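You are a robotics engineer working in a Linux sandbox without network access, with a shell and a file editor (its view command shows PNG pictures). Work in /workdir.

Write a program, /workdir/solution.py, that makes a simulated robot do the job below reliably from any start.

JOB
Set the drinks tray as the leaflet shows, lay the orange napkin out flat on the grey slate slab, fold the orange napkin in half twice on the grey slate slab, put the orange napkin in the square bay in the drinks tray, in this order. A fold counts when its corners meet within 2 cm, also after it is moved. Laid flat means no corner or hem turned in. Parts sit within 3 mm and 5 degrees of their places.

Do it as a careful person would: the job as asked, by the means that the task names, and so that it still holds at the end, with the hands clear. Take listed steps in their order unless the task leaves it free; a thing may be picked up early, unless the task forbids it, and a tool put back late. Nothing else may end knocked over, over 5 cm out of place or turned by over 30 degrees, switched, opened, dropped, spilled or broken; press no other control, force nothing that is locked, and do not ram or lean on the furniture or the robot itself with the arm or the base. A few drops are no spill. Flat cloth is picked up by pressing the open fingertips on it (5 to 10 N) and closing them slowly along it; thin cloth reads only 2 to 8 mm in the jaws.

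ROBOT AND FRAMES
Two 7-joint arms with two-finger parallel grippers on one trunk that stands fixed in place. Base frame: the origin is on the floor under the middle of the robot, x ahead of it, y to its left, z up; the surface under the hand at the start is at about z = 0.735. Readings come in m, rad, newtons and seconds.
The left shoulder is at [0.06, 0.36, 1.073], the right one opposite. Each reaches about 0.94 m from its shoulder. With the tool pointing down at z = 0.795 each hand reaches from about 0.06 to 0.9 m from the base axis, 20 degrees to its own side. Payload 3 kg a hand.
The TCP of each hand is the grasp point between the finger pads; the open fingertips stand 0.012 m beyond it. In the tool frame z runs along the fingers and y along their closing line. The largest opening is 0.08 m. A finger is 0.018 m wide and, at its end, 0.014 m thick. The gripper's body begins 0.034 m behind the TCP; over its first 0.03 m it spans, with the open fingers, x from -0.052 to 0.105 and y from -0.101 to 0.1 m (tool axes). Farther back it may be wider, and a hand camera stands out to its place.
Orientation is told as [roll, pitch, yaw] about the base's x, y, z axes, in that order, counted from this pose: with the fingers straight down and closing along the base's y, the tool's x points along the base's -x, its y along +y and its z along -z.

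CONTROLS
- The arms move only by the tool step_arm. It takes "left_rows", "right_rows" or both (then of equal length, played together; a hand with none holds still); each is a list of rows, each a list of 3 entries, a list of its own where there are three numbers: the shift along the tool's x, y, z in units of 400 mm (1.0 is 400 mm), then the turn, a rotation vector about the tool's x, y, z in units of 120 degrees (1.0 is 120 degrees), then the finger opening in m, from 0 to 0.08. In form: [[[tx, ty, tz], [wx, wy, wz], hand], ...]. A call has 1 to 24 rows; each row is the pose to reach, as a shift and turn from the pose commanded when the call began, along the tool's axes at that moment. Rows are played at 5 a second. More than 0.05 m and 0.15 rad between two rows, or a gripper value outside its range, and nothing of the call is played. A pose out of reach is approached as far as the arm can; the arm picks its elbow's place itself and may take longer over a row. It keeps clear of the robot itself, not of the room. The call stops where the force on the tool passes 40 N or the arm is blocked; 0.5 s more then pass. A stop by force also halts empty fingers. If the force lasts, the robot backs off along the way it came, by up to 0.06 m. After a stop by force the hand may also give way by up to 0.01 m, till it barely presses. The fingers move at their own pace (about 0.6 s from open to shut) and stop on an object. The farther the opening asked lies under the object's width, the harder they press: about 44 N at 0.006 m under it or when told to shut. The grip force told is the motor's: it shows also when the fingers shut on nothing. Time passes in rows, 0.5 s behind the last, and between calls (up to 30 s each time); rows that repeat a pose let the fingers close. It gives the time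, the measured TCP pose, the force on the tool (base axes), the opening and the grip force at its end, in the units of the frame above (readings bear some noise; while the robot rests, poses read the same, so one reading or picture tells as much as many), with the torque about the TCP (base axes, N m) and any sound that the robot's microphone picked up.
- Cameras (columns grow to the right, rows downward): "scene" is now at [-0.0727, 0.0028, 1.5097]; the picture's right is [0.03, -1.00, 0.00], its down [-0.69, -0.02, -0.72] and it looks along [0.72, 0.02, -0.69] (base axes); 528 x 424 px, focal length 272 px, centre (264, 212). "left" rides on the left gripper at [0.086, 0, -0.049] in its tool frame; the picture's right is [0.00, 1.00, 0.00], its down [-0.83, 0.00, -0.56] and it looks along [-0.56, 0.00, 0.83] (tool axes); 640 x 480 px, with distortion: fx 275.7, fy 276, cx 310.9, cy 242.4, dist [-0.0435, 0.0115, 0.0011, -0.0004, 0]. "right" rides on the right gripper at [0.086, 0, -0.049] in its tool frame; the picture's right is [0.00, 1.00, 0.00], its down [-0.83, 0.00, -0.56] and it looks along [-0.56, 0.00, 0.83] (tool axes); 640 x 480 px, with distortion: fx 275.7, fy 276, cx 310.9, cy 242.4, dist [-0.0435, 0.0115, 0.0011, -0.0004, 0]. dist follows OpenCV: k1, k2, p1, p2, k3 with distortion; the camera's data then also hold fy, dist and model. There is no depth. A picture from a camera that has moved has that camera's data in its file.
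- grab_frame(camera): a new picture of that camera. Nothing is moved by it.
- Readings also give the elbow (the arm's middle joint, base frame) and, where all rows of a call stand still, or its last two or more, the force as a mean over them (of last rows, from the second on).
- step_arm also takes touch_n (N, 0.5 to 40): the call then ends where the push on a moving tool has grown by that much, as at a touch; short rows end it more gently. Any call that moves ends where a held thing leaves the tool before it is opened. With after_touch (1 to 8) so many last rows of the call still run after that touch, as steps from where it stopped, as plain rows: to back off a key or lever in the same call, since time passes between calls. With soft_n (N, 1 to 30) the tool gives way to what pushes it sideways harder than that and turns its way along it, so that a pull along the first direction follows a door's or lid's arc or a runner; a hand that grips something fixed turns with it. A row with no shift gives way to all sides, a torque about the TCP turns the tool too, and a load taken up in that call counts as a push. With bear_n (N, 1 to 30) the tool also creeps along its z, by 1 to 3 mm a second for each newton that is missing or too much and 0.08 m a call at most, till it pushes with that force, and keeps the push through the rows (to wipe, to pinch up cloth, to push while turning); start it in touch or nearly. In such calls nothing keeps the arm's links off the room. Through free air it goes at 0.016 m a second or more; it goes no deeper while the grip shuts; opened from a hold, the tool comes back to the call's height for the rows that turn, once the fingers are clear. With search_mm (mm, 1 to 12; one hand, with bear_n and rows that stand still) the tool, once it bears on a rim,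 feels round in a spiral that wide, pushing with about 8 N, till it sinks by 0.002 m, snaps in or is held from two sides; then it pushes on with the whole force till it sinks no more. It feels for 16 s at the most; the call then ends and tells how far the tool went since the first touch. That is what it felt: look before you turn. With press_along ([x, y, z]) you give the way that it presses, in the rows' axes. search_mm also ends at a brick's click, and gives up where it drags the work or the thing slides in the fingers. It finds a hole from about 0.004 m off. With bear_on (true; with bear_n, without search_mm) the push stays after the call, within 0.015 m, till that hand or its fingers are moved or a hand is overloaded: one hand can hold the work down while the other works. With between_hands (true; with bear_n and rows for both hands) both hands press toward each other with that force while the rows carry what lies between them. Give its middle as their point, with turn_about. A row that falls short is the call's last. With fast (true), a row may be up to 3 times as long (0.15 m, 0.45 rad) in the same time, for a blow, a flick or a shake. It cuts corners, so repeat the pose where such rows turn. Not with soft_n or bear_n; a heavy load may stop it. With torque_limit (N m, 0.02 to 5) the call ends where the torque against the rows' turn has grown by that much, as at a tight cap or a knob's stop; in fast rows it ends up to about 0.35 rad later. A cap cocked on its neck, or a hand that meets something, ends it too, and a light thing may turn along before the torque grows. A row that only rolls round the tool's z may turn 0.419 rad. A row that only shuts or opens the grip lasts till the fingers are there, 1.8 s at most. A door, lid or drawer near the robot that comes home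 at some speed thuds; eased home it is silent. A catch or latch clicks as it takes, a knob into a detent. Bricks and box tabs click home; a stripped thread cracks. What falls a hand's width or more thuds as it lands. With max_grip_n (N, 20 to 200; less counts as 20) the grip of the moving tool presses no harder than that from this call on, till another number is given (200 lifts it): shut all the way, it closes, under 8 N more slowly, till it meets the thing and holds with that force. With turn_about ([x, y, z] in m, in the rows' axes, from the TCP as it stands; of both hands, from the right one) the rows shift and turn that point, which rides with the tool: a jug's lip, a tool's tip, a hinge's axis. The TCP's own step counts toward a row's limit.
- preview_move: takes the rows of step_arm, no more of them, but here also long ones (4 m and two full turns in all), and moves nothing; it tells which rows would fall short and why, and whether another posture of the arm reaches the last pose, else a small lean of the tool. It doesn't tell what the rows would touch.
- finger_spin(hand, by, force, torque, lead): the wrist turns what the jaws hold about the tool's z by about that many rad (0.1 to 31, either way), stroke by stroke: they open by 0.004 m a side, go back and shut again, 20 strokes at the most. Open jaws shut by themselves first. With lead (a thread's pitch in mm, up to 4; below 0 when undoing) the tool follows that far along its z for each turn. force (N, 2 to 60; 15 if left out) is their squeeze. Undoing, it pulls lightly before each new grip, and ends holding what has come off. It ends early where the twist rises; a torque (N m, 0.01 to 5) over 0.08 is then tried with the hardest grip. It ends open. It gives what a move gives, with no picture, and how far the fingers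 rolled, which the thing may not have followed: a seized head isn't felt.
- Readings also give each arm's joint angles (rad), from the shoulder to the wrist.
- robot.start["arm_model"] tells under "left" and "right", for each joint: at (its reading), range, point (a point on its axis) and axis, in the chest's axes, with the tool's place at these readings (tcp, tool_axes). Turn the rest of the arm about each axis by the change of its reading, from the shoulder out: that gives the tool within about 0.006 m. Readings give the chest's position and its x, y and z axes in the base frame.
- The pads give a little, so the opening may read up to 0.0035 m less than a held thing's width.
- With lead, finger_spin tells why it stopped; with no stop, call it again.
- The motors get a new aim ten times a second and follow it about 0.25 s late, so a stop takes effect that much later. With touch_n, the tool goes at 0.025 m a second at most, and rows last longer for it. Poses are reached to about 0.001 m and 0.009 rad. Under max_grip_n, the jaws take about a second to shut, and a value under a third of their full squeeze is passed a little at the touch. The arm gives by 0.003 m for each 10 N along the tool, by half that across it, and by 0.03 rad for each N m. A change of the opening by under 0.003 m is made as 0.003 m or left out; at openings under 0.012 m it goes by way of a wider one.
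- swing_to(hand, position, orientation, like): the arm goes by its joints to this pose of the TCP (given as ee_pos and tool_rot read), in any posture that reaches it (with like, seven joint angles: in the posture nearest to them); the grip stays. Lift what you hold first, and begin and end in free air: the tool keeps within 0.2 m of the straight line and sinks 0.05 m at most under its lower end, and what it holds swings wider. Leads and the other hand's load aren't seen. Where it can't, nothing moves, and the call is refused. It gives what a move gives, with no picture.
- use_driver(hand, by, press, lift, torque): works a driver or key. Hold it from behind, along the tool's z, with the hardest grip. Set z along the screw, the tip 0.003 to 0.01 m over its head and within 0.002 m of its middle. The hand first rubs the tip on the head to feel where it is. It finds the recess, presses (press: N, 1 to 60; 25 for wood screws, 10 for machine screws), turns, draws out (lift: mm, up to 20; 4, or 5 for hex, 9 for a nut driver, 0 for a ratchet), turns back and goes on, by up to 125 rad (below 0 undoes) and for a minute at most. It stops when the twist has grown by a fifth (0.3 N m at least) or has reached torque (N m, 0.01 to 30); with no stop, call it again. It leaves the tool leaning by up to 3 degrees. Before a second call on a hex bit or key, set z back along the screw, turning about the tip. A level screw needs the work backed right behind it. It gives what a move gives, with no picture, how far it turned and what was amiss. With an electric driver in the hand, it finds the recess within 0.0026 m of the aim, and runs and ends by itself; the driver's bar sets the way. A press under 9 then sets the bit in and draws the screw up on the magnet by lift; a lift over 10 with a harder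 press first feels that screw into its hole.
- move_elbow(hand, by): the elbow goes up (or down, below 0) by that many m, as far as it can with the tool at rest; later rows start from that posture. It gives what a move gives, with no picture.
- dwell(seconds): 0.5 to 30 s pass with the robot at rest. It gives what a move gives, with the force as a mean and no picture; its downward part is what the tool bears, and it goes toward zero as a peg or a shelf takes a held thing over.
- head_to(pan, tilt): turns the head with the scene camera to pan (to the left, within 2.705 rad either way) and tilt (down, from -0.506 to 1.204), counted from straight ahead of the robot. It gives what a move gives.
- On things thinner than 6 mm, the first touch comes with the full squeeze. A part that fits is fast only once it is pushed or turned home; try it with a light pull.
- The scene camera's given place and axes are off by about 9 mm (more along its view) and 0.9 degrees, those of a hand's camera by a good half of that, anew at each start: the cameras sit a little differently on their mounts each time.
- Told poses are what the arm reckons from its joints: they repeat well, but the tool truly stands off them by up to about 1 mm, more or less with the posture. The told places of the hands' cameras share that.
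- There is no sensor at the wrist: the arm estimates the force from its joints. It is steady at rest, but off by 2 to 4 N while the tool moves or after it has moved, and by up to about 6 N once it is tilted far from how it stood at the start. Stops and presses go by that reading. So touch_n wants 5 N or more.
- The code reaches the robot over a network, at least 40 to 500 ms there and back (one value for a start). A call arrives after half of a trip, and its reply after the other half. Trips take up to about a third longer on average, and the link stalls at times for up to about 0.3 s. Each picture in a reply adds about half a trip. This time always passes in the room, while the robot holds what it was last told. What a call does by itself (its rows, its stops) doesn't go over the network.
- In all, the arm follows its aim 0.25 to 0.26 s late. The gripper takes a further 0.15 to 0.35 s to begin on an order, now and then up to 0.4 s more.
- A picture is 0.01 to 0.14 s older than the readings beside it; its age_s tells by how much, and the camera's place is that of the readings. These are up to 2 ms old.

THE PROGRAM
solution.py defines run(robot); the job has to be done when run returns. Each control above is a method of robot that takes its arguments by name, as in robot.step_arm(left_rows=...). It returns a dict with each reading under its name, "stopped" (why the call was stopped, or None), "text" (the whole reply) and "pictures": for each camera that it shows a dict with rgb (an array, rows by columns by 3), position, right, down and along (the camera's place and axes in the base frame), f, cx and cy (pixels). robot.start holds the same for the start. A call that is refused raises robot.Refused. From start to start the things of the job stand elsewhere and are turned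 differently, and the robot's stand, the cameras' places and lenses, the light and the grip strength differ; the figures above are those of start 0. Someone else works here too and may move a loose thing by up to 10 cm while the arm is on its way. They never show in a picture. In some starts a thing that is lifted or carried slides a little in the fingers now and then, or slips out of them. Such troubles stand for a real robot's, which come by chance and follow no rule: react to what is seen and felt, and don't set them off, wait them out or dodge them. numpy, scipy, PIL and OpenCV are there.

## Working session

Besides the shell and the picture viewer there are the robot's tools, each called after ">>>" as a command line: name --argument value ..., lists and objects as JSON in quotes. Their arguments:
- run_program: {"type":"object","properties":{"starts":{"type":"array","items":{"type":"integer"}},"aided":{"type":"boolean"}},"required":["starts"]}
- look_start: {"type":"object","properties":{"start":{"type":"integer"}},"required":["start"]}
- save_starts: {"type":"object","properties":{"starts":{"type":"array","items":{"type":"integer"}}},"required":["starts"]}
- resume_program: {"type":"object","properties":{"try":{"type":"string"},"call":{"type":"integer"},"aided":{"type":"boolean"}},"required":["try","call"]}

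Start 0 reads:
time_s: 0.0
left_ee_pos: [0.4865, 0.2469, 1.0797]
left_tool_rot: [0.0, 0.0, 0.002]
left_ft_force: [0.0, 0.0, 0.0]
left_wrist_torque: [0.0, 0.0, 0.0]
left_width: 0.08
left_grasp_force: 0.0
left_joint angles: [0.12, -0.33, 0.129, 2.398, 0.047, 1.07, 0.222]
left_elbow: [0.034, 0.3517, 1.3979]
right_ee_pos: [0.5447, -0.126, 1.0531]
right_tool_rot: [-0.001, 0.0, 0.0]
right_ft_force: [0.0, 0.0, 0.0]
right_wrist_torque: [0.0, 0.0, 0.0]
right_width: 0.08
right_grasp_force: 0.1
right_joint angles: [0.309, -0.009, 0.141, 2.128, 0.0, 1.025, 0.449]
right_elbow: [0.1309, -0.3249, 1.3898]
chest position: [-0.0001, -0.0001, 1.0729]
chest axes: [[1.0, 0.0, 0.0], [0.0, 1.0, 0.0], [0.0, 0.0, 1.0]]
head pan, tilt: [0.03, 0.766]
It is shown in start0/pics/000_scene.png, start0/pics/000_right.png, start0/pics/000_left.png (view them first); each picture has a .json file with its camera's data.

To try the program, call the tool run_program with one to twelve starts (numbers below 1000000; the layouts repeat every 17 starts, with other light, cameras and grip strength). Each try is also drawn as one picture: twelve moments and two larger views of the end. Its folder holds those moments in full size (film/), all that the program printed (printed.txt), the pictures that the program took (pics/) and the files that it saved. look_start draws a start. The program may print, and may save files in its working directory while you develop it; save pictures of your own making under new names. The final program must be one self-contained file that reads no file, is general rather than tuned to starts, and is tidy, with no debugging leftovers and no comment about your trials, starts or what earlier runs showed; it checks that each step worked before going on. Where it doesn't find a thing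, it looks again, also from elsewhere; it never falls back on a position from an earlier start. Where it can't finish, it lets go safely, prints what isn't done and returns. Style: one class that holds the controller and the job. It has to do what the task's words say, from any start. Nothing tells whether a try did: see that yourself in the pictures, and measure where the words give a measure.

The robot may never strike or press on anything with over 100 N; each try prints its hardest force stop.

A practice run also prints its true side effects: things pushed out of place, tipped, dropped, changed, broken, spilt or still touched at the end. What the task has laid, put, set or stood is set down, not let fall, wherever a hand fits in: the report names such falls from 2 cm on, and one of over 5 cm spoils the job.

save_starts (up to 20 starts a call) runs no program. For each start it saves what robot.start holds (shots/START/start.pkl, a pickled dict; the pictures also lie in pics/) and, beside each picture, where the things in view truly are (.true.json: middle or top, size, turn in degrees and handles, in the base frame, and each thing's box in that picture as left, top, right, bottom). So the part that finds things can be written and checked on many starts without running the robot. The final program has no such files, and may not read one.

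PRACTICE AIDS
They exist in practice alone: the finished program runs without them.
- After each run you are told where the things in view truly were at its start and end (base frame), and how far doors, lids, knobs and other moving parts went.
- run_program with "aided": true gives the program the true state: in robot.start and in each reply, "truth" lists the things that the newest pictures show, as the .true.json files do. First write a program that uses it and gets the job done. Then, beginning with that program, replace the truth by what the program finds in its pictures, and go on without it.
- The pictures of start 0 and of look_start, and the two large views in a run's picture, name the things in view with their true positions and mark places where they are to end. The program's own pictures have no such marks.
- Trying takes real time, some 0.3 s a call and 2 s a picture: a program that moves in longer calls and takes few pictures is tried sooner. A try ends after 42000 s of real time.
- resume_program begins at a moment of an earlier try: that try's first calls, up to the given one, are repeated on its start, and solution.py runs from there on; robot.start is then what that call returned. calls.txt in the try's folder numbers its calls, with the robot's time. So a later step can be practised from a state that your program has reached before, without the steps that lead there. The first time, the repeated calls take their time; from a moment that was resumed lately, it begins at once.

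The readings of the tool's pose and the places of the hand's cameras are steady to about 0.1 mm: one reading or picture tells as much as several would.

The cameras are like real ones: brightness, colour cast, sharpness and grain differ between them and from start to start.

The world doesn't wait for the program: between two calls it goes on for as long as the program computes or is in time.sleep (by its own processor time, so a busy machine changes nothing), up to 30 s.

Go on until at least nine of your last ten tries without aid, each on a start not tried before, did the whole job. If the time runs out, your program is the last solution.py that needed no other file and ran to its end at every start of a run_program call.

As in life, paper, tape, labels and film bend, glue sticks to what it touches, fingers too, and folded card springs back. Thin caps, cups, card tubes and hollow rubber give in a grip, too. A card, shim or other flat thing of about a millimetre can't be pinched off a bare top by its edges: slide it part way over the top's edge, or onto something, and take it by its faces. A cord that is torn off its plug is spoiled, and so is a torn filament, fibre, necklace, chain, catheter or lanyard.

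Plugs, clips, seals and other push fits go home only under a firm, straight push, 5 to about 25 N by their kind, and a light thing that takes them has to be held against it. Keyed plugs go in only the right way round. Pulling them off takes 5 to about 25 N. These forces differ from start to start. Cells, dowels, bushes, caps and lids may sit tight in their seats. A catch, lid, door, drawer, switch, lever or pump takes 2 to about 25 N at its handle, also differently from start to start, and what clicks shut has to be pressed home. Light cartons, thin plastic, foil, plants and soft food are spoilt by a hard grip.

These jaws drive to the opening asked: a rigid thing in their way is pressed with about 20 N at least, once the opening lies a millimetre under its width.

```bash
cd /workdir && ls -laR . | head -50 && cat start0/pics/*.json && nproc && python3 -c "import cv2, scipy, numpy; print(cv2.__version__, scipy.__version__, numpy.__version__)"
```

```text
.:
total 16
drwxr-xr-x  4 agent agent 4096 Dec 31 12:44 .
drwxr-xr-x 22 root  root  4096 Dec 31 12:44 ..
drwxr-xr-x  2 agent agent 4096 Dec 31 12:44 pics
drwxr-xr-x  3 agent agent 4096 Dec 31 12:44 start0

./pics:
total 8
drwxr-xr-x 2 agent agent 4096 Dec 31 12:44 .
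drwxr-xr-x 4 agent agent 4096 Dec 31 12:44 ..

./start0:
total 12
drwxr-xr-x 3 agent agent 4096 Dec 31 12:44 .
drwxr-xr-x 4 agent agent 4096 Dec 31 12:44 ..
drwxr-xr-x 2 agent agent 4096 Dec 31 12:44 pics

./start0/pics:
total 1444
drwxr-xr-x 2 agent agent   4096 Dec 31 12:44 .
drwxr-xr-x 3 agent agent   4096 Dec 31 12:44 ..
-rw-r--r-- 1 agent agent    274 Jan  1  1970 000_left.json
-rw-r--r-- 1 agent agent 485128 Jan  1  1970 000_left.png
-rw-r--r-- 1 agent agent    277 Jan  1  1970 000_right.json
-rw-r--r-- 1 agent agent 518073 Jan  1  1970 000_right.png
-rw-r--r-- 1 agent agent    199 Jan  1  1970 000_scene.json
-rw-r--r-- 1 agent agent 450431 Jan  1  1970 000_scene.png
{"position": [0.4002, 0.2472, 1.1297], "right": [-0.002, 1.0, -0.0011], "down": [0.8267, 0.0023, 0.5627], "along": [0.5627, 0.0002, -0.8267], "f": 275.7, "cx": 310.9, "cy": 242.4, "fy": 276.0, "dist": [-0.0435, 0.0115, 0.0011, -0.0004, 0], "model": "radial", "age_s": 0.023}{"position": [0.4587, -0.1251, 1.1021], "right": [-0.0008, 1.0, -0.0024], "down": [0.8276, 0.0019, 0.5614], "along": [0.5614, -0.0015, -0.8276], "f": 275.7, "cx": 310.9, "cy": 242.4, "fy": 276.0, "dist": [-0.0435, 0.0115, 0.0011, -0.0004, 0], "model": "radial", "age_s": 0.047}{"position": [-0.0727, 0.0028, 1.5097], "right": [0.0302, -0.9995, 0.0], "down": [-0.6934, -0.0209, -0.7202], "along": [0.7199, 0.0217, -0.6937], "f": 272.5, "cx": 264.0, "cy": 212.0, "age_s": 0.047}2
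4.12.0 1.16.1 2.3.5
```

View /workdir/start0/pics/000_scene.png

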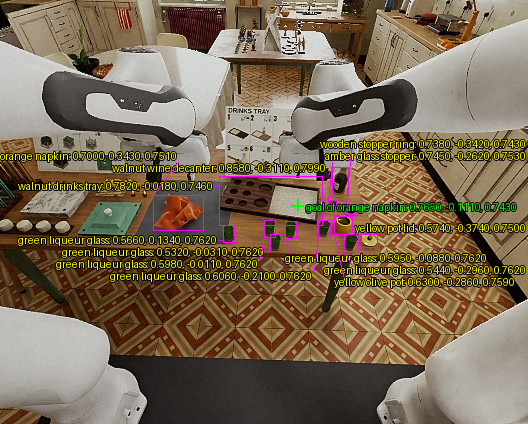

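View /workdir/start0/pics/000_right.png

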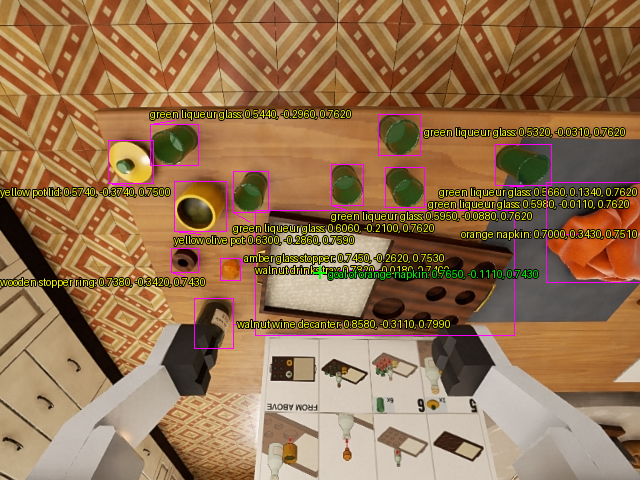

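View /workdir/start0/pics/000_left.png

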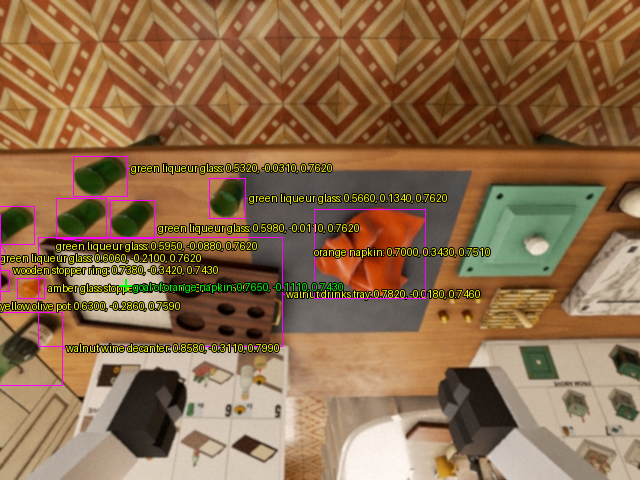

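>>> save_starts --starts '[0,1,2,3,4,5,6,7,8,9,10,11,12,13,14,15,16]'

```text
shots/0: start.pkl, pics/000_scene.true.json, pics/000_right.true.json, pics/000_left.true.json
shots/1: start.pkl, pics/000_scene.true.json, pics/000_right.true.json, pics/000_left.true.json
shots/2: start.pkl, pics/000_scene.true.json, pics/000_right.true.json, pics/000_left.true.json
shots/3: start.pkl, pics/000_scene.true.json, pics/000_right.true.json, pics/000_left.true.json
shots/4: start.pkl, pics/000_scene.true.json, pics/000_right.true.json, pics/000_left.true.json
shots/5: start.pkl, pics/000_scene.true.json, pics/000_right.true.json, pics/000_left.true.json
shots/6: start.pkl, pics/000_scene.true.json, pics/000_right.true.json, pics/000_left.true.json
shots/7: start.pkl, pics/000_scene.true.json, pics/000_right.true.json, pics/000_left.true.json
shots/8: start.pkl, pics/000_scene.true.json, pics/000_right.true.json, pics/000_left.true.json
shots/9: start.pkl, pics/000_scene.true.json, pics/000_right.true.json, pics/000_left.true.json
shots/10: start.pkl, pics/000_scene.true.json, pics/000_right.true.json, pics/000_left.true.json
shots/11: start.pkl, pics/000_scene.true.json, pics/000_right.true.json, pics/000_left.true.json
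shots/12: start.pkl, pics/000_scene.true.json, pics/000_right.true.json, pics/000_left.true.json
shots/13: start.pkl, pics/000_scene.true.json, pics/000_right.true.json, pics/000_left.true.json
shots/14: start.pkl, pics/000_scene.true.json, pics/000_right.true.json, pics/000_left.true.json
shots/15: start.pkl, pics/000_scene.true.json, pics/000_right.true.json, pics/000_left.true.json
shots/16: start.pkl, pics/000_scene.true.json, pics/000_right.true.json, pics/000_left.true.json
```

```bash
cd /workdir && ls shots/0 shots/0/pics && cat shots/0/pics/000_scene.true.json && python3 -c "
import pickle
d=pickle.load(open('shots/0/start.pkl','rb'))
for k,v in d.items():
    if k=='pictures':
        for c,p in v.items():
            print(c,{a:(b if a!='rgb' else b.shape) for a,b in p.items()})
    else: print(k,':',v)
"; pip list 2>/dev/null; free -g
```

```text
shots/0:
pics
start.pkl

shots/0/pics:
000_left.json
000_left.png
000_left.true.json
000_right.json
000_right.png
000_right.true.json
000_scene.json
000_scene.png
000_scene.true.json
{"time_s": 0.0, "things": [{"name": "walnut drinks tray", "centre": [0.782, -0.018, 0.746], "size": [0.39, 0.204, 0.022], "yaw": 80.0, "tilt": 0, "foot_top_z": [0.735, 0.757], "box": [219, 176, 322, 225]}, {"name": "walnut wine decanter", "centre": [0.858, -0.311, 0.799], "size": [0.056, 0.056, 0.128], "yaw": -165.0, "tilt": 0, "foot_top_z": [0.735, 0.863], "box": [332, 167, 348, 195]}, {"name": "amber glass stopper", "centre": [0.745, -0.262, 0.753], "size": [0.03, 0.029, 0.037], "yaw": -100.0, "tilt": 0, "foot_top_z": [0.735, 0.772], "box": [328, 200, 336, 209]}, {"name": "green liqueur glass", "centre": [0.532, -0.031, 0.762], "size": [0.038, 0.038, 0.054], "yaw": 97.0, "tilt": 0, "foot_top_z": [0.735, 0.789], "box": [270, 234, 281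, 251]}, {"name": "green liqueur glass", "centre": [0.566, 0.134, 0.762], "size": [0.038, 0.038, 0.054], "yaw": 172.0, "tilt": 0, "foot_top_z": [0.735, 0.789], "box": [223, 225, 234, 242]}, {"name": "green liqueur glass", "centre": [0.595, -0.088, 0.762], "size": [0.038, 0.038, 0.054], "yaw": -99.0, "tilt": 0, "foot_top_z": [0.735, 0.789], "box": [285, 221, 296, 238]}, {"name": "green liqueur glass", "centre": [0.598, -0.011, 0.762], "size": [0.038, 0.038, 0.054], "yaw": 92.0, "tilt": 0, "foot_top_z": [0.735, 0.789], "box": [264, 220, 275, 237]}, {"name": "green liqueur glass", "centre": [0.544, -0.296, 0.762], "size": [0.038, 0.038, 0.054], "yaw": -6.0, "tilt": 0, "foot_top_z": [0.735, 0.789], "box": [344, 234, 358, 251]}, {"name": "green liqueur glass", "centre": [0.606, -0.21, 0.762], "size": [0.038, 0.038, 0.054], "yaw": -73.0, "tilt": 0, "foot_top_z": [0.735, 0.789], "box": [318, 220, 330, 237]}, {"name": "yellow olive pot", "centre": [0.63, -0.286, 0.759], "size": [0.056, 0.056, 0.048], "yaw": 2.0, "tilt": 0, "foot_top_z": [0.735, 0.783], "box": [334, 216, 352, 234]}, {"name": "yellow pot lid", "centre": [0.574, -0.374, 0.75], "size": [0.056, 0.055, 0.031], "yaw": -114.0, "tilt": 0, "foot_top_z": [0.735, 0.766], "box": [361, 234, 377, 247]}, {"name": "orange napkin", "centre": [0.7, 0.343, 0.751], "corners": [[0.619, 0.429, 0.736], [0.621, 0.294, 0.761], [0.711, 0.26, 0.742], [0.763, 0.407, 0.747]], "top_z": 0.79, "own_corners": [[0.73, 0.403, 0.736], [0.717, 0.276, 0.736], [0.732, 0.311, 0.766], [0.619, 0.429, 0.736]], "lies_open": 0.31, "box": [153, 195, 203, 230]}, {"name": "grey slate slab", "top": [0.72, 0.313, 0.735], "size": [0.36, 0.335], "yaw": 0.0}, {"name": "square bay in the drinks tray", "top": [0.765, -0.111, 0.743], "size": [0.182, 0.186], "yaw": 80.0},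 {"name": "wooden stopper ring", "centre": [0.738, -0.342, 0.743], "size": [0.038, 0.038, 0.016], "yaw": -90.0, "tilt": 0, "foot_top_z": [0.735, 0.751], "box": [346, 204, 356, 214]}]}stopped : None
text : time_s: 0.0
left_ee_pos: [0.4865, 0.2469, 1.0797]
left_tool_rot: [0.0, 0.0, 0.002]
left_ft_force: [0.0, 0.0, 0.0]
left_wrist_torque: [0.0, 0.0, 0.0]
left_width: 0.08
left_grasp_force: 0.0
left_joint angles: [0.12, -0.33, 0.129, 2.398, 0.047, 1.07, 0.222]
left_elbow: [0.034, 0.3517, 1.3979]
right_ee_pos: [0.5447, -0.126, 1.0531]
right_tool_rot: [-0.001, 0.0, 0.0]
right_ft_force: [0.0, 0.0, 0.0]
right_wrist_torque: [0.0, 0.0, 0.0]
right_width: 0.08
right_grasp_force: 0.1
right_joint angles: [0.309, -0.009, 0.141, 2.128, 0.0, 1.025, 0.449]
right_elbow: [0.1309, -0.3249, 1.3898]
chest position: [-0.0001, -0.0001, 1.0729]
chest axes: [[1.0, 0.0, 0.0], [0.0, 1.0, 0.0], [0.0, 0.0, 1.0]]
head pan, tilt: [0.03, 0.766]
time_s : 0.0
left_ee_pos : [0.4865, 0.2469, 1.0797]
left_tool_rot : [0.0, 0.0, 0.002]
left_ft_force : [0.0, 0.0, 0.0]
left_wrist_torque : [0.0, 0.0, 0.0]
left_width : 0.08
left_grasp_force : 0.0
left_joint angles : [0.12, -0.33, 0.129, 2.398, 0.047, 1.07, 0.222]
left_elbow : [0.034, 0.3517, 1.3979]
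right_ee_pos : [0.5447, -0.126, 1.0531]
right_tool_rot : [-0.001, 0.0, 0.0]
right_ft_force : [0.0, 0.0, 0.0]
right_wrist_torque : [0.0, 0.0, 0.0]
right_width : 0.08
right_grasp_force : 0.1
right_joint angles : [0.309, -0.009, 0.141, 2.128, 0.0, 1.025, 0.449]
right_elbow : [0.1309, -0.3249, 1.3898]
chest position : [-0.0001, -0.0001, 1.0729]
chest axes : [[1.0, 0.0, 0.0], [0.0, 1.0, 0.0], [0.0, 0.0, 1.0]]
head pan, tilt : [0.03, 0.766]
scene {'position': array([-0.0727,  0.0028,  1.5097]), 'right': array([ 0.0302, -0.9995,  0.    ]), 'down': array([-0.6934, -0.0209, -0.7202]), 'along': array([ 0.7199,  0.0217, -0.6937]), 'f': 272.5, 'cx': 264.0, 'cy': 212.0, 'age_s': 0.047, 'rgb': (424, 528, 3)}
right {'position': array([ 0.4587, -0.1251,  1.1021]), 'right': array([-8.0e-04,  1.0e+00, -2.4e-03]), 'down': array([0.8276, 0.0019, 0.5614]), 'along': array([ 0.5614, -0.0015, -0.8276]), 'f': 275.7, 'cx': 310.9, 'cy': 242.4, 'fy': 276.0, 'dist': array([-0.0435,  0.0115,  0.0011, -0.0004,  0.    ]), 'model': 'radial', 'age_s': 0.047, 'rgb': (480, 640, 3)}
left {'position': array([0.4002, 0.2472, 1.1297]), 'right': array([-0.002 ,  1.    , -0.0011]), 'down': array([0.8267, 0.0023, 0.5627]), 'along': array([ 5.627e-01,  2.000e-04, -8.267e-01]), 'f': 275.7, 'cx': 310.9, 'cy': 242.4, 'fy': 276.0, 'dist': array([-0.0435,  0.0115,  0.0011, -0.0004,  0.    ]), 'model': 'radial', 'age_s': 0.023, 'rgb': (480, 640, 3)}
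arm_model : {'left': {'at': [0.1206, -0.32969, 0.1295, 2.39843, 0.04747, 1.06989, 0.22235], 'range': [[-2.86234, 2.86234], [-1.72788, 1.72788], [-2.86234, 2.86234], [0.10472, 3.03687], [-2.86234, 2.86234], [-0.57596, 3.12414], [-3.64774, 2.07694]], 'point': [[0.06, 0.36, 0.0], [0.06, 0.36, 0.0], [-0.0415, 0.3723, 0.299], [0.034, 0.3524, 0.3255], [0.4005, 0.2663, 0.2137], [0.4005, 0.2663, 0.2137], [0.4865, 0.247, 0.1067]], 'axis': [[0.0, 0.0, -1.0], [0.1203, 0.9927, 0.0], [0.3213, -0.039, -0.9462], [0.2407, 0.9697, 0.0418], [-0.8563, 0.1919, 0.4795], [0.2187, 0.9758, 0.0002], [-0.0008, 0.0, 1.0]], 'slides': [False, False, False, False, False, False, False], 'tcp': [0.4866, 0.247, 0.0067], 'tool_axes': [[-1.0, -0.0018, -0.0008], [-0.0018, 1.0, 0.0], [0.0008, 0.0, -1.0]]}, 'right': {'at': [0.30875, -0.00942, 0.14102, 2.12773, 0.0007, 1.02451, 0.44872], 'range': [[-2.86234, 2.86234], [-1.72788, 1.72788], [-2.86234, 2.86234], [0.10472, 3.03687], [-2.86234, 2.86234], [-0.57596, 3.12414], [-3.64774, 2.07694]], 'point': [[0.06, -0.36, 0.0], [0.06, -0.36, 0.0], [0.0571, -0.3609, 0.316], [0.1314, -0.3251, 0.3168], [0.4655, -0.164, 0.1873], [0.4655, -0.164, 0.1873], [0.5447, -0.126, 0.0802]], 'axis': [[0.0, 0.0, 1.0], [-0.3038, 0.9527, 0.0], [-0.009, -0.0029, 1.0], [-0.4346, 0.9006, -0.0013], [0.7693, 0.3705, -0.5205], [-0.4343, 0.9008, -0.0007], [-0.0008, -0.0012, -1.0]], 'slides': [False, False, False, False, False, False, False], 'tcp': [0.5446, -0.1261, -0.0198], 'tool_axes': [[-1.0, -0.0004, 0.0008], [-0.0005, 1.0, -0.0012], [-0.0008, -0.0012, -1.0]]}}
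               total        used        free      shared  buff/cache   available
Mem:               3           0           3           0           0           3
Swap:              0           0           0
```

```bash
cd /workdir && cat > lsall.py <<'E'
import json,sys,pickle
for s in map(int,sys.argv[1:]):
    seen={}
    d=pickle.load(open(f'shots/{s}/start.pkl','rb'))
    print('=== start',s, d['left_ee_pos'],d['right_ee_pos'],d['chest position'],d['head pan, tilt'],d['left_tool_rot'],d['right_tool_rot'])
    for c in ['scene','left','right']:
        for t in json.load(open(f'shots/{s}/pics/000_{c}.true.json'))['things']:
            t.pop('box',None)
            k=json.dumps(t)
            if k not in seen:
                seen[k]=t
    for t in seen.values():
        print('  ',t.pop('name'),' '.join(f'{k}={v}' for k,v in t.items()).replace(', ',','))
E
python3 lsall.py 1 2 3 4 5 6; which gcc g++ cc; python3 -c "import mujoco" ; python3 -c "import torch"; python3 -c "import matplotlib"; python3 -c "import sklearn"; python3 -c "import skimage"; python3 --version
```

```text
=== start 1 [0.661, 0.2234, 1.0528] [0.6449, -0.2404, 1.011] [0.0, -0.0, 1.0729] [0.079, 0.756] [0.0, 0.0, 0.0] [-0.001, 0.0, 0.0]
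   walnut drinks tray centre=[0.784,-0.059,0.746] size=[0.39,0.204,0.022] yaw=-89.0 tilt=0 foot_top_z=[0.735,0.757]
   walnut wine decanter centre=[0.973,-0.33,0.799] size=[0.056,0.056,0.128] yaw=-107.0 tilt=0 foot_top_z=[0.735,0.863]
   amber glass stopper centre=[0.834,-0.371,0.754] size=[0.03,0.029,0.037] yaw=-84.0 tilt=0 foot_top_z=[0.736,0.773]
   green liqueur glass centre=[0.594,0.109,0.762] size=[0.038,0.038,0.054] yaw=97.0 tilt=0 foot_top_z=[0.735,0.789]
   green liqueur glass centre=[0.589,0.049,0.762] size=[0.038,0.038,0.054] yaw=-99.0 tilt=0 foot_top_z=[0.735,0.789]
   green liqueur glass centre=[0.61,-0.146,0.762] size=[0.038,0.038,0.054] yaw=-162.0 tilt=0 foot_top_z=[0.735,0.789]
   green liqueur glass centre=[0.573,-0.317,0.762] size=[0.038,0.038,0.054] yaw=8.0 tilt=0 foot_top_z=[0.735,0.789]
   green liqueur glass centre=[0.806,-0.31,0.762] size=[0.038,0.038,0.054] yaw=171.0 tilt=0 foot_top_z=[0.735,0.789]
   green liqueur glass centre=[0.562,-0.227,0.762] size=[0.038,0.038,0.054] yaw=-165.0 tilt=0 foot_top_z=[0.735,0.789]
   yellow olive pot centre=[0.56,-0.058,0.759] size=[0.056,0.056,0.048] yaw=144.0 tilt=0 foot_top_z=[0.735,0.783]
   yellow pot lid centre=[0.657,-0.32,0.75] size=[0.056,0.055,0.031] yaw=-22.0 tilt=0 foot_top_z=[0.735,0.766]
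   orange napkin centre=[0.666,0.261,0.752] corners=[[0.708,0.333,0.736],[0.574,0.313,0.738],[0.577,0.22,0.759],[0.722,0.205,0.746]] top_z=0.781 own_corners=[[0.658,0.32,0.736],[0.726,0.219,0.736],[0.704,0.271,0.776],[0.581,0.305,0.735]] lies_open=0.28
   grey slate slab top=[0.72,0.313,0.735] size=[0.36,0.335] yaw=0.0
   square bay in the drinks tray top=[0.782,0.036,0.743] size=[0.182,0.186] yaw=-89.0
   wooden stopper ring centre=[0.834,-0.371,0.743] size=[0.038,0.038,0.016] yaw=-84.0 tilt=0 foot_top_z=[0.735,0.751]
   brass acorn cap centre=[0.785,0.515,0.747] size=[0.018,0.018,0.024] yaw=-90.0 tilt=0 foot_top_z=[0.735,0.759]
=== start 2 [0.4848, 0.209, 1.0648] [0.6386, -0.2345, 0.9765] [-0.0001, -0.0, 1.073] [-0.051, 0.799] [0.0, 0.002, 0.0] [0.0, 0.0, 0.004]
   walnut drinks tray centre=[0.768,-0.121,0.746] size=[0.39,0.204,0.022] yaw=89.0 tilt=0 foot_top_z=[0.735,0.757]
   walnut wine decanter centre=[0.834,-0.383,0.799] size=[0.056,0.056,0.128] yaw=-37.0 tilt=0 foot_top_z=[0.735,0.863]
   amber glass stopper centre=[0.655,-0.351,0.753] size=[0.03,0.029,0.037] yaw=99.0 tilt=0 foot_top_z=[0.735,0.772]
   green liqueur glass centre=[0.524,-0.009,0.762] size=[0.038,0.038,0.054] yaw=-158.0 tilt=0 foot_top_z=[0.735,0.789]
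   green liqueur glass centre=[0.607,-0.051,0.762] size=[0.038,0.038,0.054] yaw=-98.0 tilt=0 foot_top_z=[0.735,0.789]
   green liqueur glass centre=[0.612,-0.175,0.762] size=[0.038,0.038,0.054] yaw=101.0 tilt=0 foot_top_z=[0.735,0.789]
   green liqueur glass centre=[0.569,0.068,0.762] size=[0.038,0.038,0.054] yaw=-89.0 tilt=0 foot_top_z=[0.735,0.789]
   green liqueur glass centre=[0.612,-0.257,0.762] size=[0.038,0.038,0.054] yaw=-163.0 tilt=0 foot_top_z=[0.735,0.789]
   green liqueur glass centre=[0.525,-0.321,0.762] size=[0.038,0.038,0.054] yaw=-138.0 tilt=0 foot_top_z=[0.735,0.789]
   yellow olive pot centre=[0.654,-0.425,0.759] size=[0.056,0.056,0.048] yaw=-81.0 tilt=0 foot_top_z=[0.735,0.783]
   yellow pot lid centre=[0.567,-0.409,0.75] size=[0.056,0.055,0.031] yaw=-79.0 tilt=0 foot_top_z=[0.735,0.766]
   orange napkin centre=[0.711,0.222,0.752] corners=[[0.68,0.33,0.736],[0.618,0.239,0.756],[0.713,0.135,0.736],[0.794,0.235,0.736]] top_z=0.792 own_corners=[[0.747,0.256,0.736],[0.753,0.17,0.764],[0.749,0.187,0.766],[0.68,0.33,0.736]] lies_open=0.3
   grey slate slab top=[0.72,0.263,0.735] size=[0.36,0.335] yaw=0.0
   square bay in the drinks tray top=[0.766,-0.216,0.743] size=[0.182,0.186] yaw=89.0
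   wooden stopper ring centre=[0.738,-0.392,0.743] size=[0.038,0.038,0.016] yaw=-90.0 tilt=0 foot_top_z=[0.735,0.751]
   leaflet centre=[1.035,-0.1,0.868] size=[0.42,0.193,0.265] yaw=-87.0 tilt=0 foot_top_z=[0.735,1.0]
=== start 3 [0.5697, 0.2959, 1.0123] [0.5223, -0.1841, 1.0773] [-0.0, 0.0, 1.073] [0.061, 0.771] [0.0, 0.0, 0.002] [0.0, 0.0, 0.0]
   walnut drinks tray centre=[0.796,-0.043,0.746] size=[0.39,0.204,0.022] yaw=-87.0 tilt=0 foot_top_z=[0.735,0.757]
   walnut wine decanter centre=[0.932,-0.327,0.799] size=[0.056,0.056,0.128] yaw=167.0 tilt=0 foot_top_z=[0.735,0.863]
   amber glass stopper centre=[0.736,-0.292,0.754] size=[0.03,0.029,0.037] yaw=-81.0 tilt=0 foot_top_z=[0.736,0.773]
   green liqueur glass centre=[0.637,0.107,0.762] size=[0.038,0.038,0.054] yaw=-52.0 tilt=0 foot_top_z=[0.735,0.789]
   green liqueur glass centre=[0.574,-0.005,0.762] size=[0.038,0.038,0.054] yaw=-92.0 tilt=0 foot_top_z=[0.735,0.789]
   green liqueur glass centre=[0.61,-0.161,0.762] size=[0.038,0.038,0.054] yaw=88.0 tilt=0 foot_top_z=[0.735,0.789]
   green liqueur glass centre=[0.629,-0.069,0.762] size=[0.038,0.038,0.054] yaw=-168.0 tilt=0 foot_top_z=[0.735,0.789]
   green liqueur glass centre=[0.54,-0.11,0.762] size=[0.038,0.038,0.054] yaw=18.0 tilt=0 foot_top_z=[0.735,0.789]
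   green liqueur glass centre=[0.652,-0.307,0.762] size=[0.038,0.038,0.054] yaw=-118.0 tilt=0 foot_top_z=[0.735,0.789]
   yellow olive pot centre=[0.819,-0.303,0.759] size=[0.056,0.056,0.048] yaw=5.0 tilt=0 foot_top_z=[0.735,0.783]
   yellow pot lid centre=[0.563,-0.26,0.75] size=[0.056,0.055,0.031] yaw=-92.0 tilt=0 foot_top_z=[0.735,0.766]
   orange napkin centre=[0.712,0.366,0.751] corners=[[0.758,0.436,0.738],[0.622,0.434,0.736],[0.654,0.278,0.736],[0.755,0.318,0.75]] top_z=0.792 own_corners=[[0.708,0.426,0.736],[0.778,0.365,0.736],[0.714,0.301,0.736],[0.622,0.434,0.736]] lies_open=0.33
   grey slate slab top=[0.72,0.313,0.735] size=[0.36,0.335] yaw=0.0
   square bay in the drinks tray top=[0.791,0.052,0.743] size=[0.182,0.186] yaw=-87.0
   brass acorn cap centre=[0.785,0.515,0.747] size=[0.018,0.018,0.024] yaw=-90.0 tilt=0 foot_top_z=[0.735,0.759]
   green roof centre=[0.645,0.597,0.759] size=[0.172,0.172,0.049] yaw=-90.0 tilt=0 foot_top_z=[0.735,0.784]
=== start 4 [0.6033, 0.2516, 1.0287] [0.6292, -0.2778, 0.979] [0.0, -0.0002, 1.0729] [0.054, 0.764] [0.0, 0.0, -0.002] [0.0, 0.0, 0.0]
   walnut drinks tray centre=[0.787,-0.091,0.746] size=[0.39,0.204,0.022] yaw=-95.0 tilt=0 foot_top_z=[0.735,0.757]
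   walnut wine decanter centre=[0.877,-0.354,0.799] size=[0.056,0.056,0.128] yaw=-11.0 tilt=0 foot_top_z=[0.735,0.863]
   amber glass stopper centre=[0.614,-0.13,0.753] size=[0.03,0.029,0.037] yaw=113.0 tilt=0 foot_top_z=[0.735,0.772]
   green liqueur glass centre=[0.559,0.097,0.762] size=[0.038,0.038,0.054] yaw=-105.0 tilt=0 foot_top_z=[0.735,0.789]
   green liqueur glass centre=[0.621,0.028,0.762] size=[0.038,0.038,0.054] yaw=128.0 tilt=0 foot_top_z=[0.735,0.789]
   green liqueur glass centre=[0.628,-0.059,0.762] size=[0.038,0.038,0.054] yaw=58.0 tilt=0 foot_top_z=[0.735,0.789]
   green liqueur glass centre=[0.547,-0.119,0.762] size=[0.038,0.038,0.054] yaw=57.0 tilt=0 foot_top_z=[0.735,0.789]
   green liqueur glass centre=[0.622,-0.281,0.762] size=[0.038,0.038,0.054] yaw=0.0 tilt=0 foot_top_z=[0.735,0.789]
   green liqueur glass centre=[0.628,-0.203,0.762] size=[0.038,0.038,0.054] yaw=-123.0 tilt=0 foot_top_z=[0.735,0.789]
   yellow olive pot centre=[0.668,-0.357,0.759] size=[0.056,0.056,0.048] yaw=-78.0 tilt=0 foot_top_z=[0.735,0.783]
   yellow pot lid centre=[0.577,-0.367,0.75] size=[0.056,0.055,0.031] yaw=25.0 tilt=0 foot_top_z=[0.735,0.766]
   orange napkin centre=[0.728,0.286,0.75] corners=[[0.679,0.39,0.737],[0.617,0.291,0.74],[0.677,0.166,0.736],[0.814,0.29,0.737]] top_z=0.787 own_corners=[[0.766,0.341,0.736],[0.786,0.238,0.736],[0.677,0.166,0.736],[0.679,0.39,0.737]] lies_open=0.4
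   grey slate slab top=[0.72,0.313,0.735] size=[0.36,0.335] yaw=0.0
   square bay in the drinks tray top=[0.795,0.003,0.743] size=[0.182,0.186] yaw=-95.0
   wooden stopper ring centre=[0.738,-0.342,0.743] size=[0.038,0.038,0.016] yaw=-90.0 tilt=0 foot_top_z=[0.735,0.751]
   brass acorn cap centre=[0.785,0.515,0.747] size=[0.018,0.018,0.024] yaw=-90.0 tilt=0 foot_top_z=[0.735,0.759]
=== start 5 [0.5923, 0.2444, 1.0537] [0.5771, -0.1429, 1.02] [0.0, -0.0, 1.0729] [0.099, 0.791] [0.0, 0.0, 0.0] [0.0, 0.0, 0.0]
   walnut drinks tray centre=[0.797,0.003,0.746] size=[0.39,0.204,0.022] yaw=90.0 tilt=0 foot_top_z=[0.735,0.757]
   walnut wine decanter centre=[0.843,-0.369,0.799] size=[0.056,0.056,0.128] yaw=52.0 tilt=0 foot_top_z=[0.735,0.863]
   amber glass stopper centre=[0.926,-0.279,0.753] size=[0.03,0.029,0.037] yaw=-37.0 tilt=0 foot_top_z=[0.735,0.772]
   green liqueur glass centre=[0.557,0.003,0.762] size=[0.038,0.038,0.054] yaw=-32.0 tilt=0 foot_top_z=[0.735,0.789]
   green liqueur glass centre=[0.633,0.037,0.762] size=[0.038,0.038,0.054] yaw=76.0 tilt=0 foot_top_z=[0.735,0.789]
   green liqueur glass centre=[0.766,-0.281,0.762] size=[0.038,0.038,0.054] yaw=75.0 tilt=0 foot_top_z=[0.735,0.789]
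   green liqueur glass centre=[0.621,-0.059,0.762] size=[0.038,0.038,0.054] yaw=174.0 tilt=0 foot_top_z=[0.735,0.789]
   green liqueur glass centre=[0.601,-0.139,0.762] size=[0.038,0.038,0.054] yaw=-96.0 tilt=0 foot_top_z=[0.735,0.789]
   green liqueur glass centre=[0.623,-0.248,0.762] size=[0.038,0.038,0.054] yaw=-113.0 tilt=0 foot_top_z=[0.735,0.789]
   yellow olive pot centre=[0.664,-0.352,0.759] size=[0.056,0.056,0.048] yaw=-106.0 tilt=0 foot_top_z=[0.735,0.783]
   yellow pot lid centre=[0.571,-0.369,0.75] size=[0.056,0.055,0.031] yaw=-63.0 tilt=0 foot_top_z=[0.735,0.766]
   orange napkin centre=[0.715,0.344,0.754] corners=[[0.684,0.44,0.738],[0.634,0.392,0.748],[0.722,0.273,0.749],[0.799,0.361,0.737]] top_z=0.793 own_corners=[[0.753,0.38,0.736],[0.753,0.28,0.75],[0.736,0.302,0.783],[0.684,0.44,0.738]] lies_open=0.25
   grey slate slab top=[0.72,0.313,0.735] size=[0.36,0.335] yaw=0.0
   square bay in the drinks tray top=[0.798,-0.092,0.743] size=[0.182,0.186] yaw=90.0
   wooden stopper ring centre=[0.738,-0.342,0.743] size=[0.038,0.038,0.016] yaw=-90.0 tilt=0 foot_top_z=[0.735,0.751]
=== start 6 [0.4397, 0.2825, 1.0637] [0.5382, -0.1777, 1.0098] [0.0001, -0.0001, 1.0728] [0.106, 0.7] [0.0, 0.0, 0.0] [0.0, 0.0, 0.002]
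   walnut drinks tray centre=[0.784,0.026,0.746] size=[0.39,0.204,0.022] yaw=84.0 tilt=0 foot_top_z=[0.735,0.757]
   walnut wine decanter centre=[0.866,-0.254,0.799] size=[0.056,0.056,0.128] yaw=-49.0 tilt=0 foot_top_z=[0.735,0.863]
   amber glass stopper centre=[0.676,-0.226,0.754] size=[0.03,0.029,0.037] yaw=-113.0 tilt=0 foot_top_z=[0.736,0.773]
   green liqueur glass centre=[0.597,0.161,0.762] size=[0.038,0.038,0.054] yaw=-55.0 tilt=0 foot_top_z=[0.735,0.789]
   green liqueur glass centre=[0.536,0.058,0.762] size=[0.038,0.038,0.054] yaw=-69.0 tilt=0 foot_top_z=[0.735,0.789]
   green liqueur glass centre=[0.607,0.055,0.762] size=[0.038,0.038,0.054] yaw=174.0 tilt=0 foot_top_z=[0.735,0.789]
   green liqueur glass centre=[0.568,-0.043,0.762] size=[0.038,0.038,0.054] yaw=148.0 tilt=0 foot_top_z=[0.735,0.789]
   green liqueur glass centre=[0.613,-0.131,0.762] size=[0.038,0.038,0.054] yaw=-89.0 tilt=0 foot_top_z=[0.735,0.789]
   green liqueur glass centre=[0.587,-0.191,0.762] size=[0.038,0.038,0.054] yaw=-71.0 tilt=0 foot_top_z=[0.735,0.789]
   yellow olive pot centre=[0.658,-0.309,0.759] size=[0.056,0.056,0.048] yaw=-86.0 tilt=0 foot_top_z=[0.735,0.783]
   yellow pot lid centre=[0.573,-0.287,0.75] size=[0.056,0.055,0.031] yaw=-155.0 tilt=0 foot_top_z=[0.735,0.766]
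   orange napkin centre=[0.657,0.37,0.75] corners=[[0.585,0.461,0.736],[0.56,0.338,0.744],[0.69,0.291,0.744],[0.714,0.446,0.736]] top_z=0.788 own_corners=[[0.692,0.431,0.736],[0.697,0.324,0.75],[0.679,0.343,0.788],[0.585,0.461,0.736]] lies_open=0.33
   square bay in the drinks tray top=[0.774,-0.069,0.743] size=[0.182,0.186] yaw=84.0
   wooden stopper ring centre=[0.676,-0.226,0.743] size=[0.038,0.038,0.016] yaw=-113.0 tilt=0 foot_top_z=[0.735,0.751]
Python 3.13.15which: no gcc in (/usr/local/sbin:/usr/local/bin:/usr/sbin:/usr/bin:/sbin:/bin)
which: no g++ in (/usr/local/sbin:/usr/local/bin:/usr/sbin:/usr/bin:/sbin:/bin)
which: no cc in (/usr/local/sbin:/usr/local/bin:/usr/sbin:/usr/bin:/sbin:/bin)
Traceback (most recent call last):
  File "<string>", line 1, in <module>
    import torch
ModuleNotFoundError: No module named 'torch'
Traceback (most recent call last):
  File "<string>", line 1, in <module>
    import matplotlib
ModuleNotFoundError: No module named 'matplotlib'
Traceback (most recent call last):
  File "<string>", line 1, in <module>
    import sklearn
ModuleNotFoundError: No module named 'sklearn'
Traceback (most recent call last):
  File "<string>", line 1, in <module>
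    import skimage
ModuleNotFoundError: No module named 'skimage'
```

```bash
cd /workdir && mkdir -p v && python3 -c "
import cv2,numpy as np
ims=[]
for s in range(17):
    im=cv2.imread(f'shots/{s}/pics/000_scene.png')[80:300,60:470]
    im=cv2.resize(im,None,fx=1.5,fy=1.5,interpolation=cv2.INTER_CUBIC)
    cv2.putText(im,str(s),(5,25),0,1,(0,255,255),2)
    ims.append(im)
ims.append(ims[0]*0)
cv2.imwrite('v/a.png',np.vstack([np.hstack(ims[i:i+3]) for i in range(0,9,3)]))
cv2.imwrite('v/b.png',np.vstack([np.hstack(ims[i:i+3]) for i in range(9,18,3)]))
"
```

```text
(no output)
```

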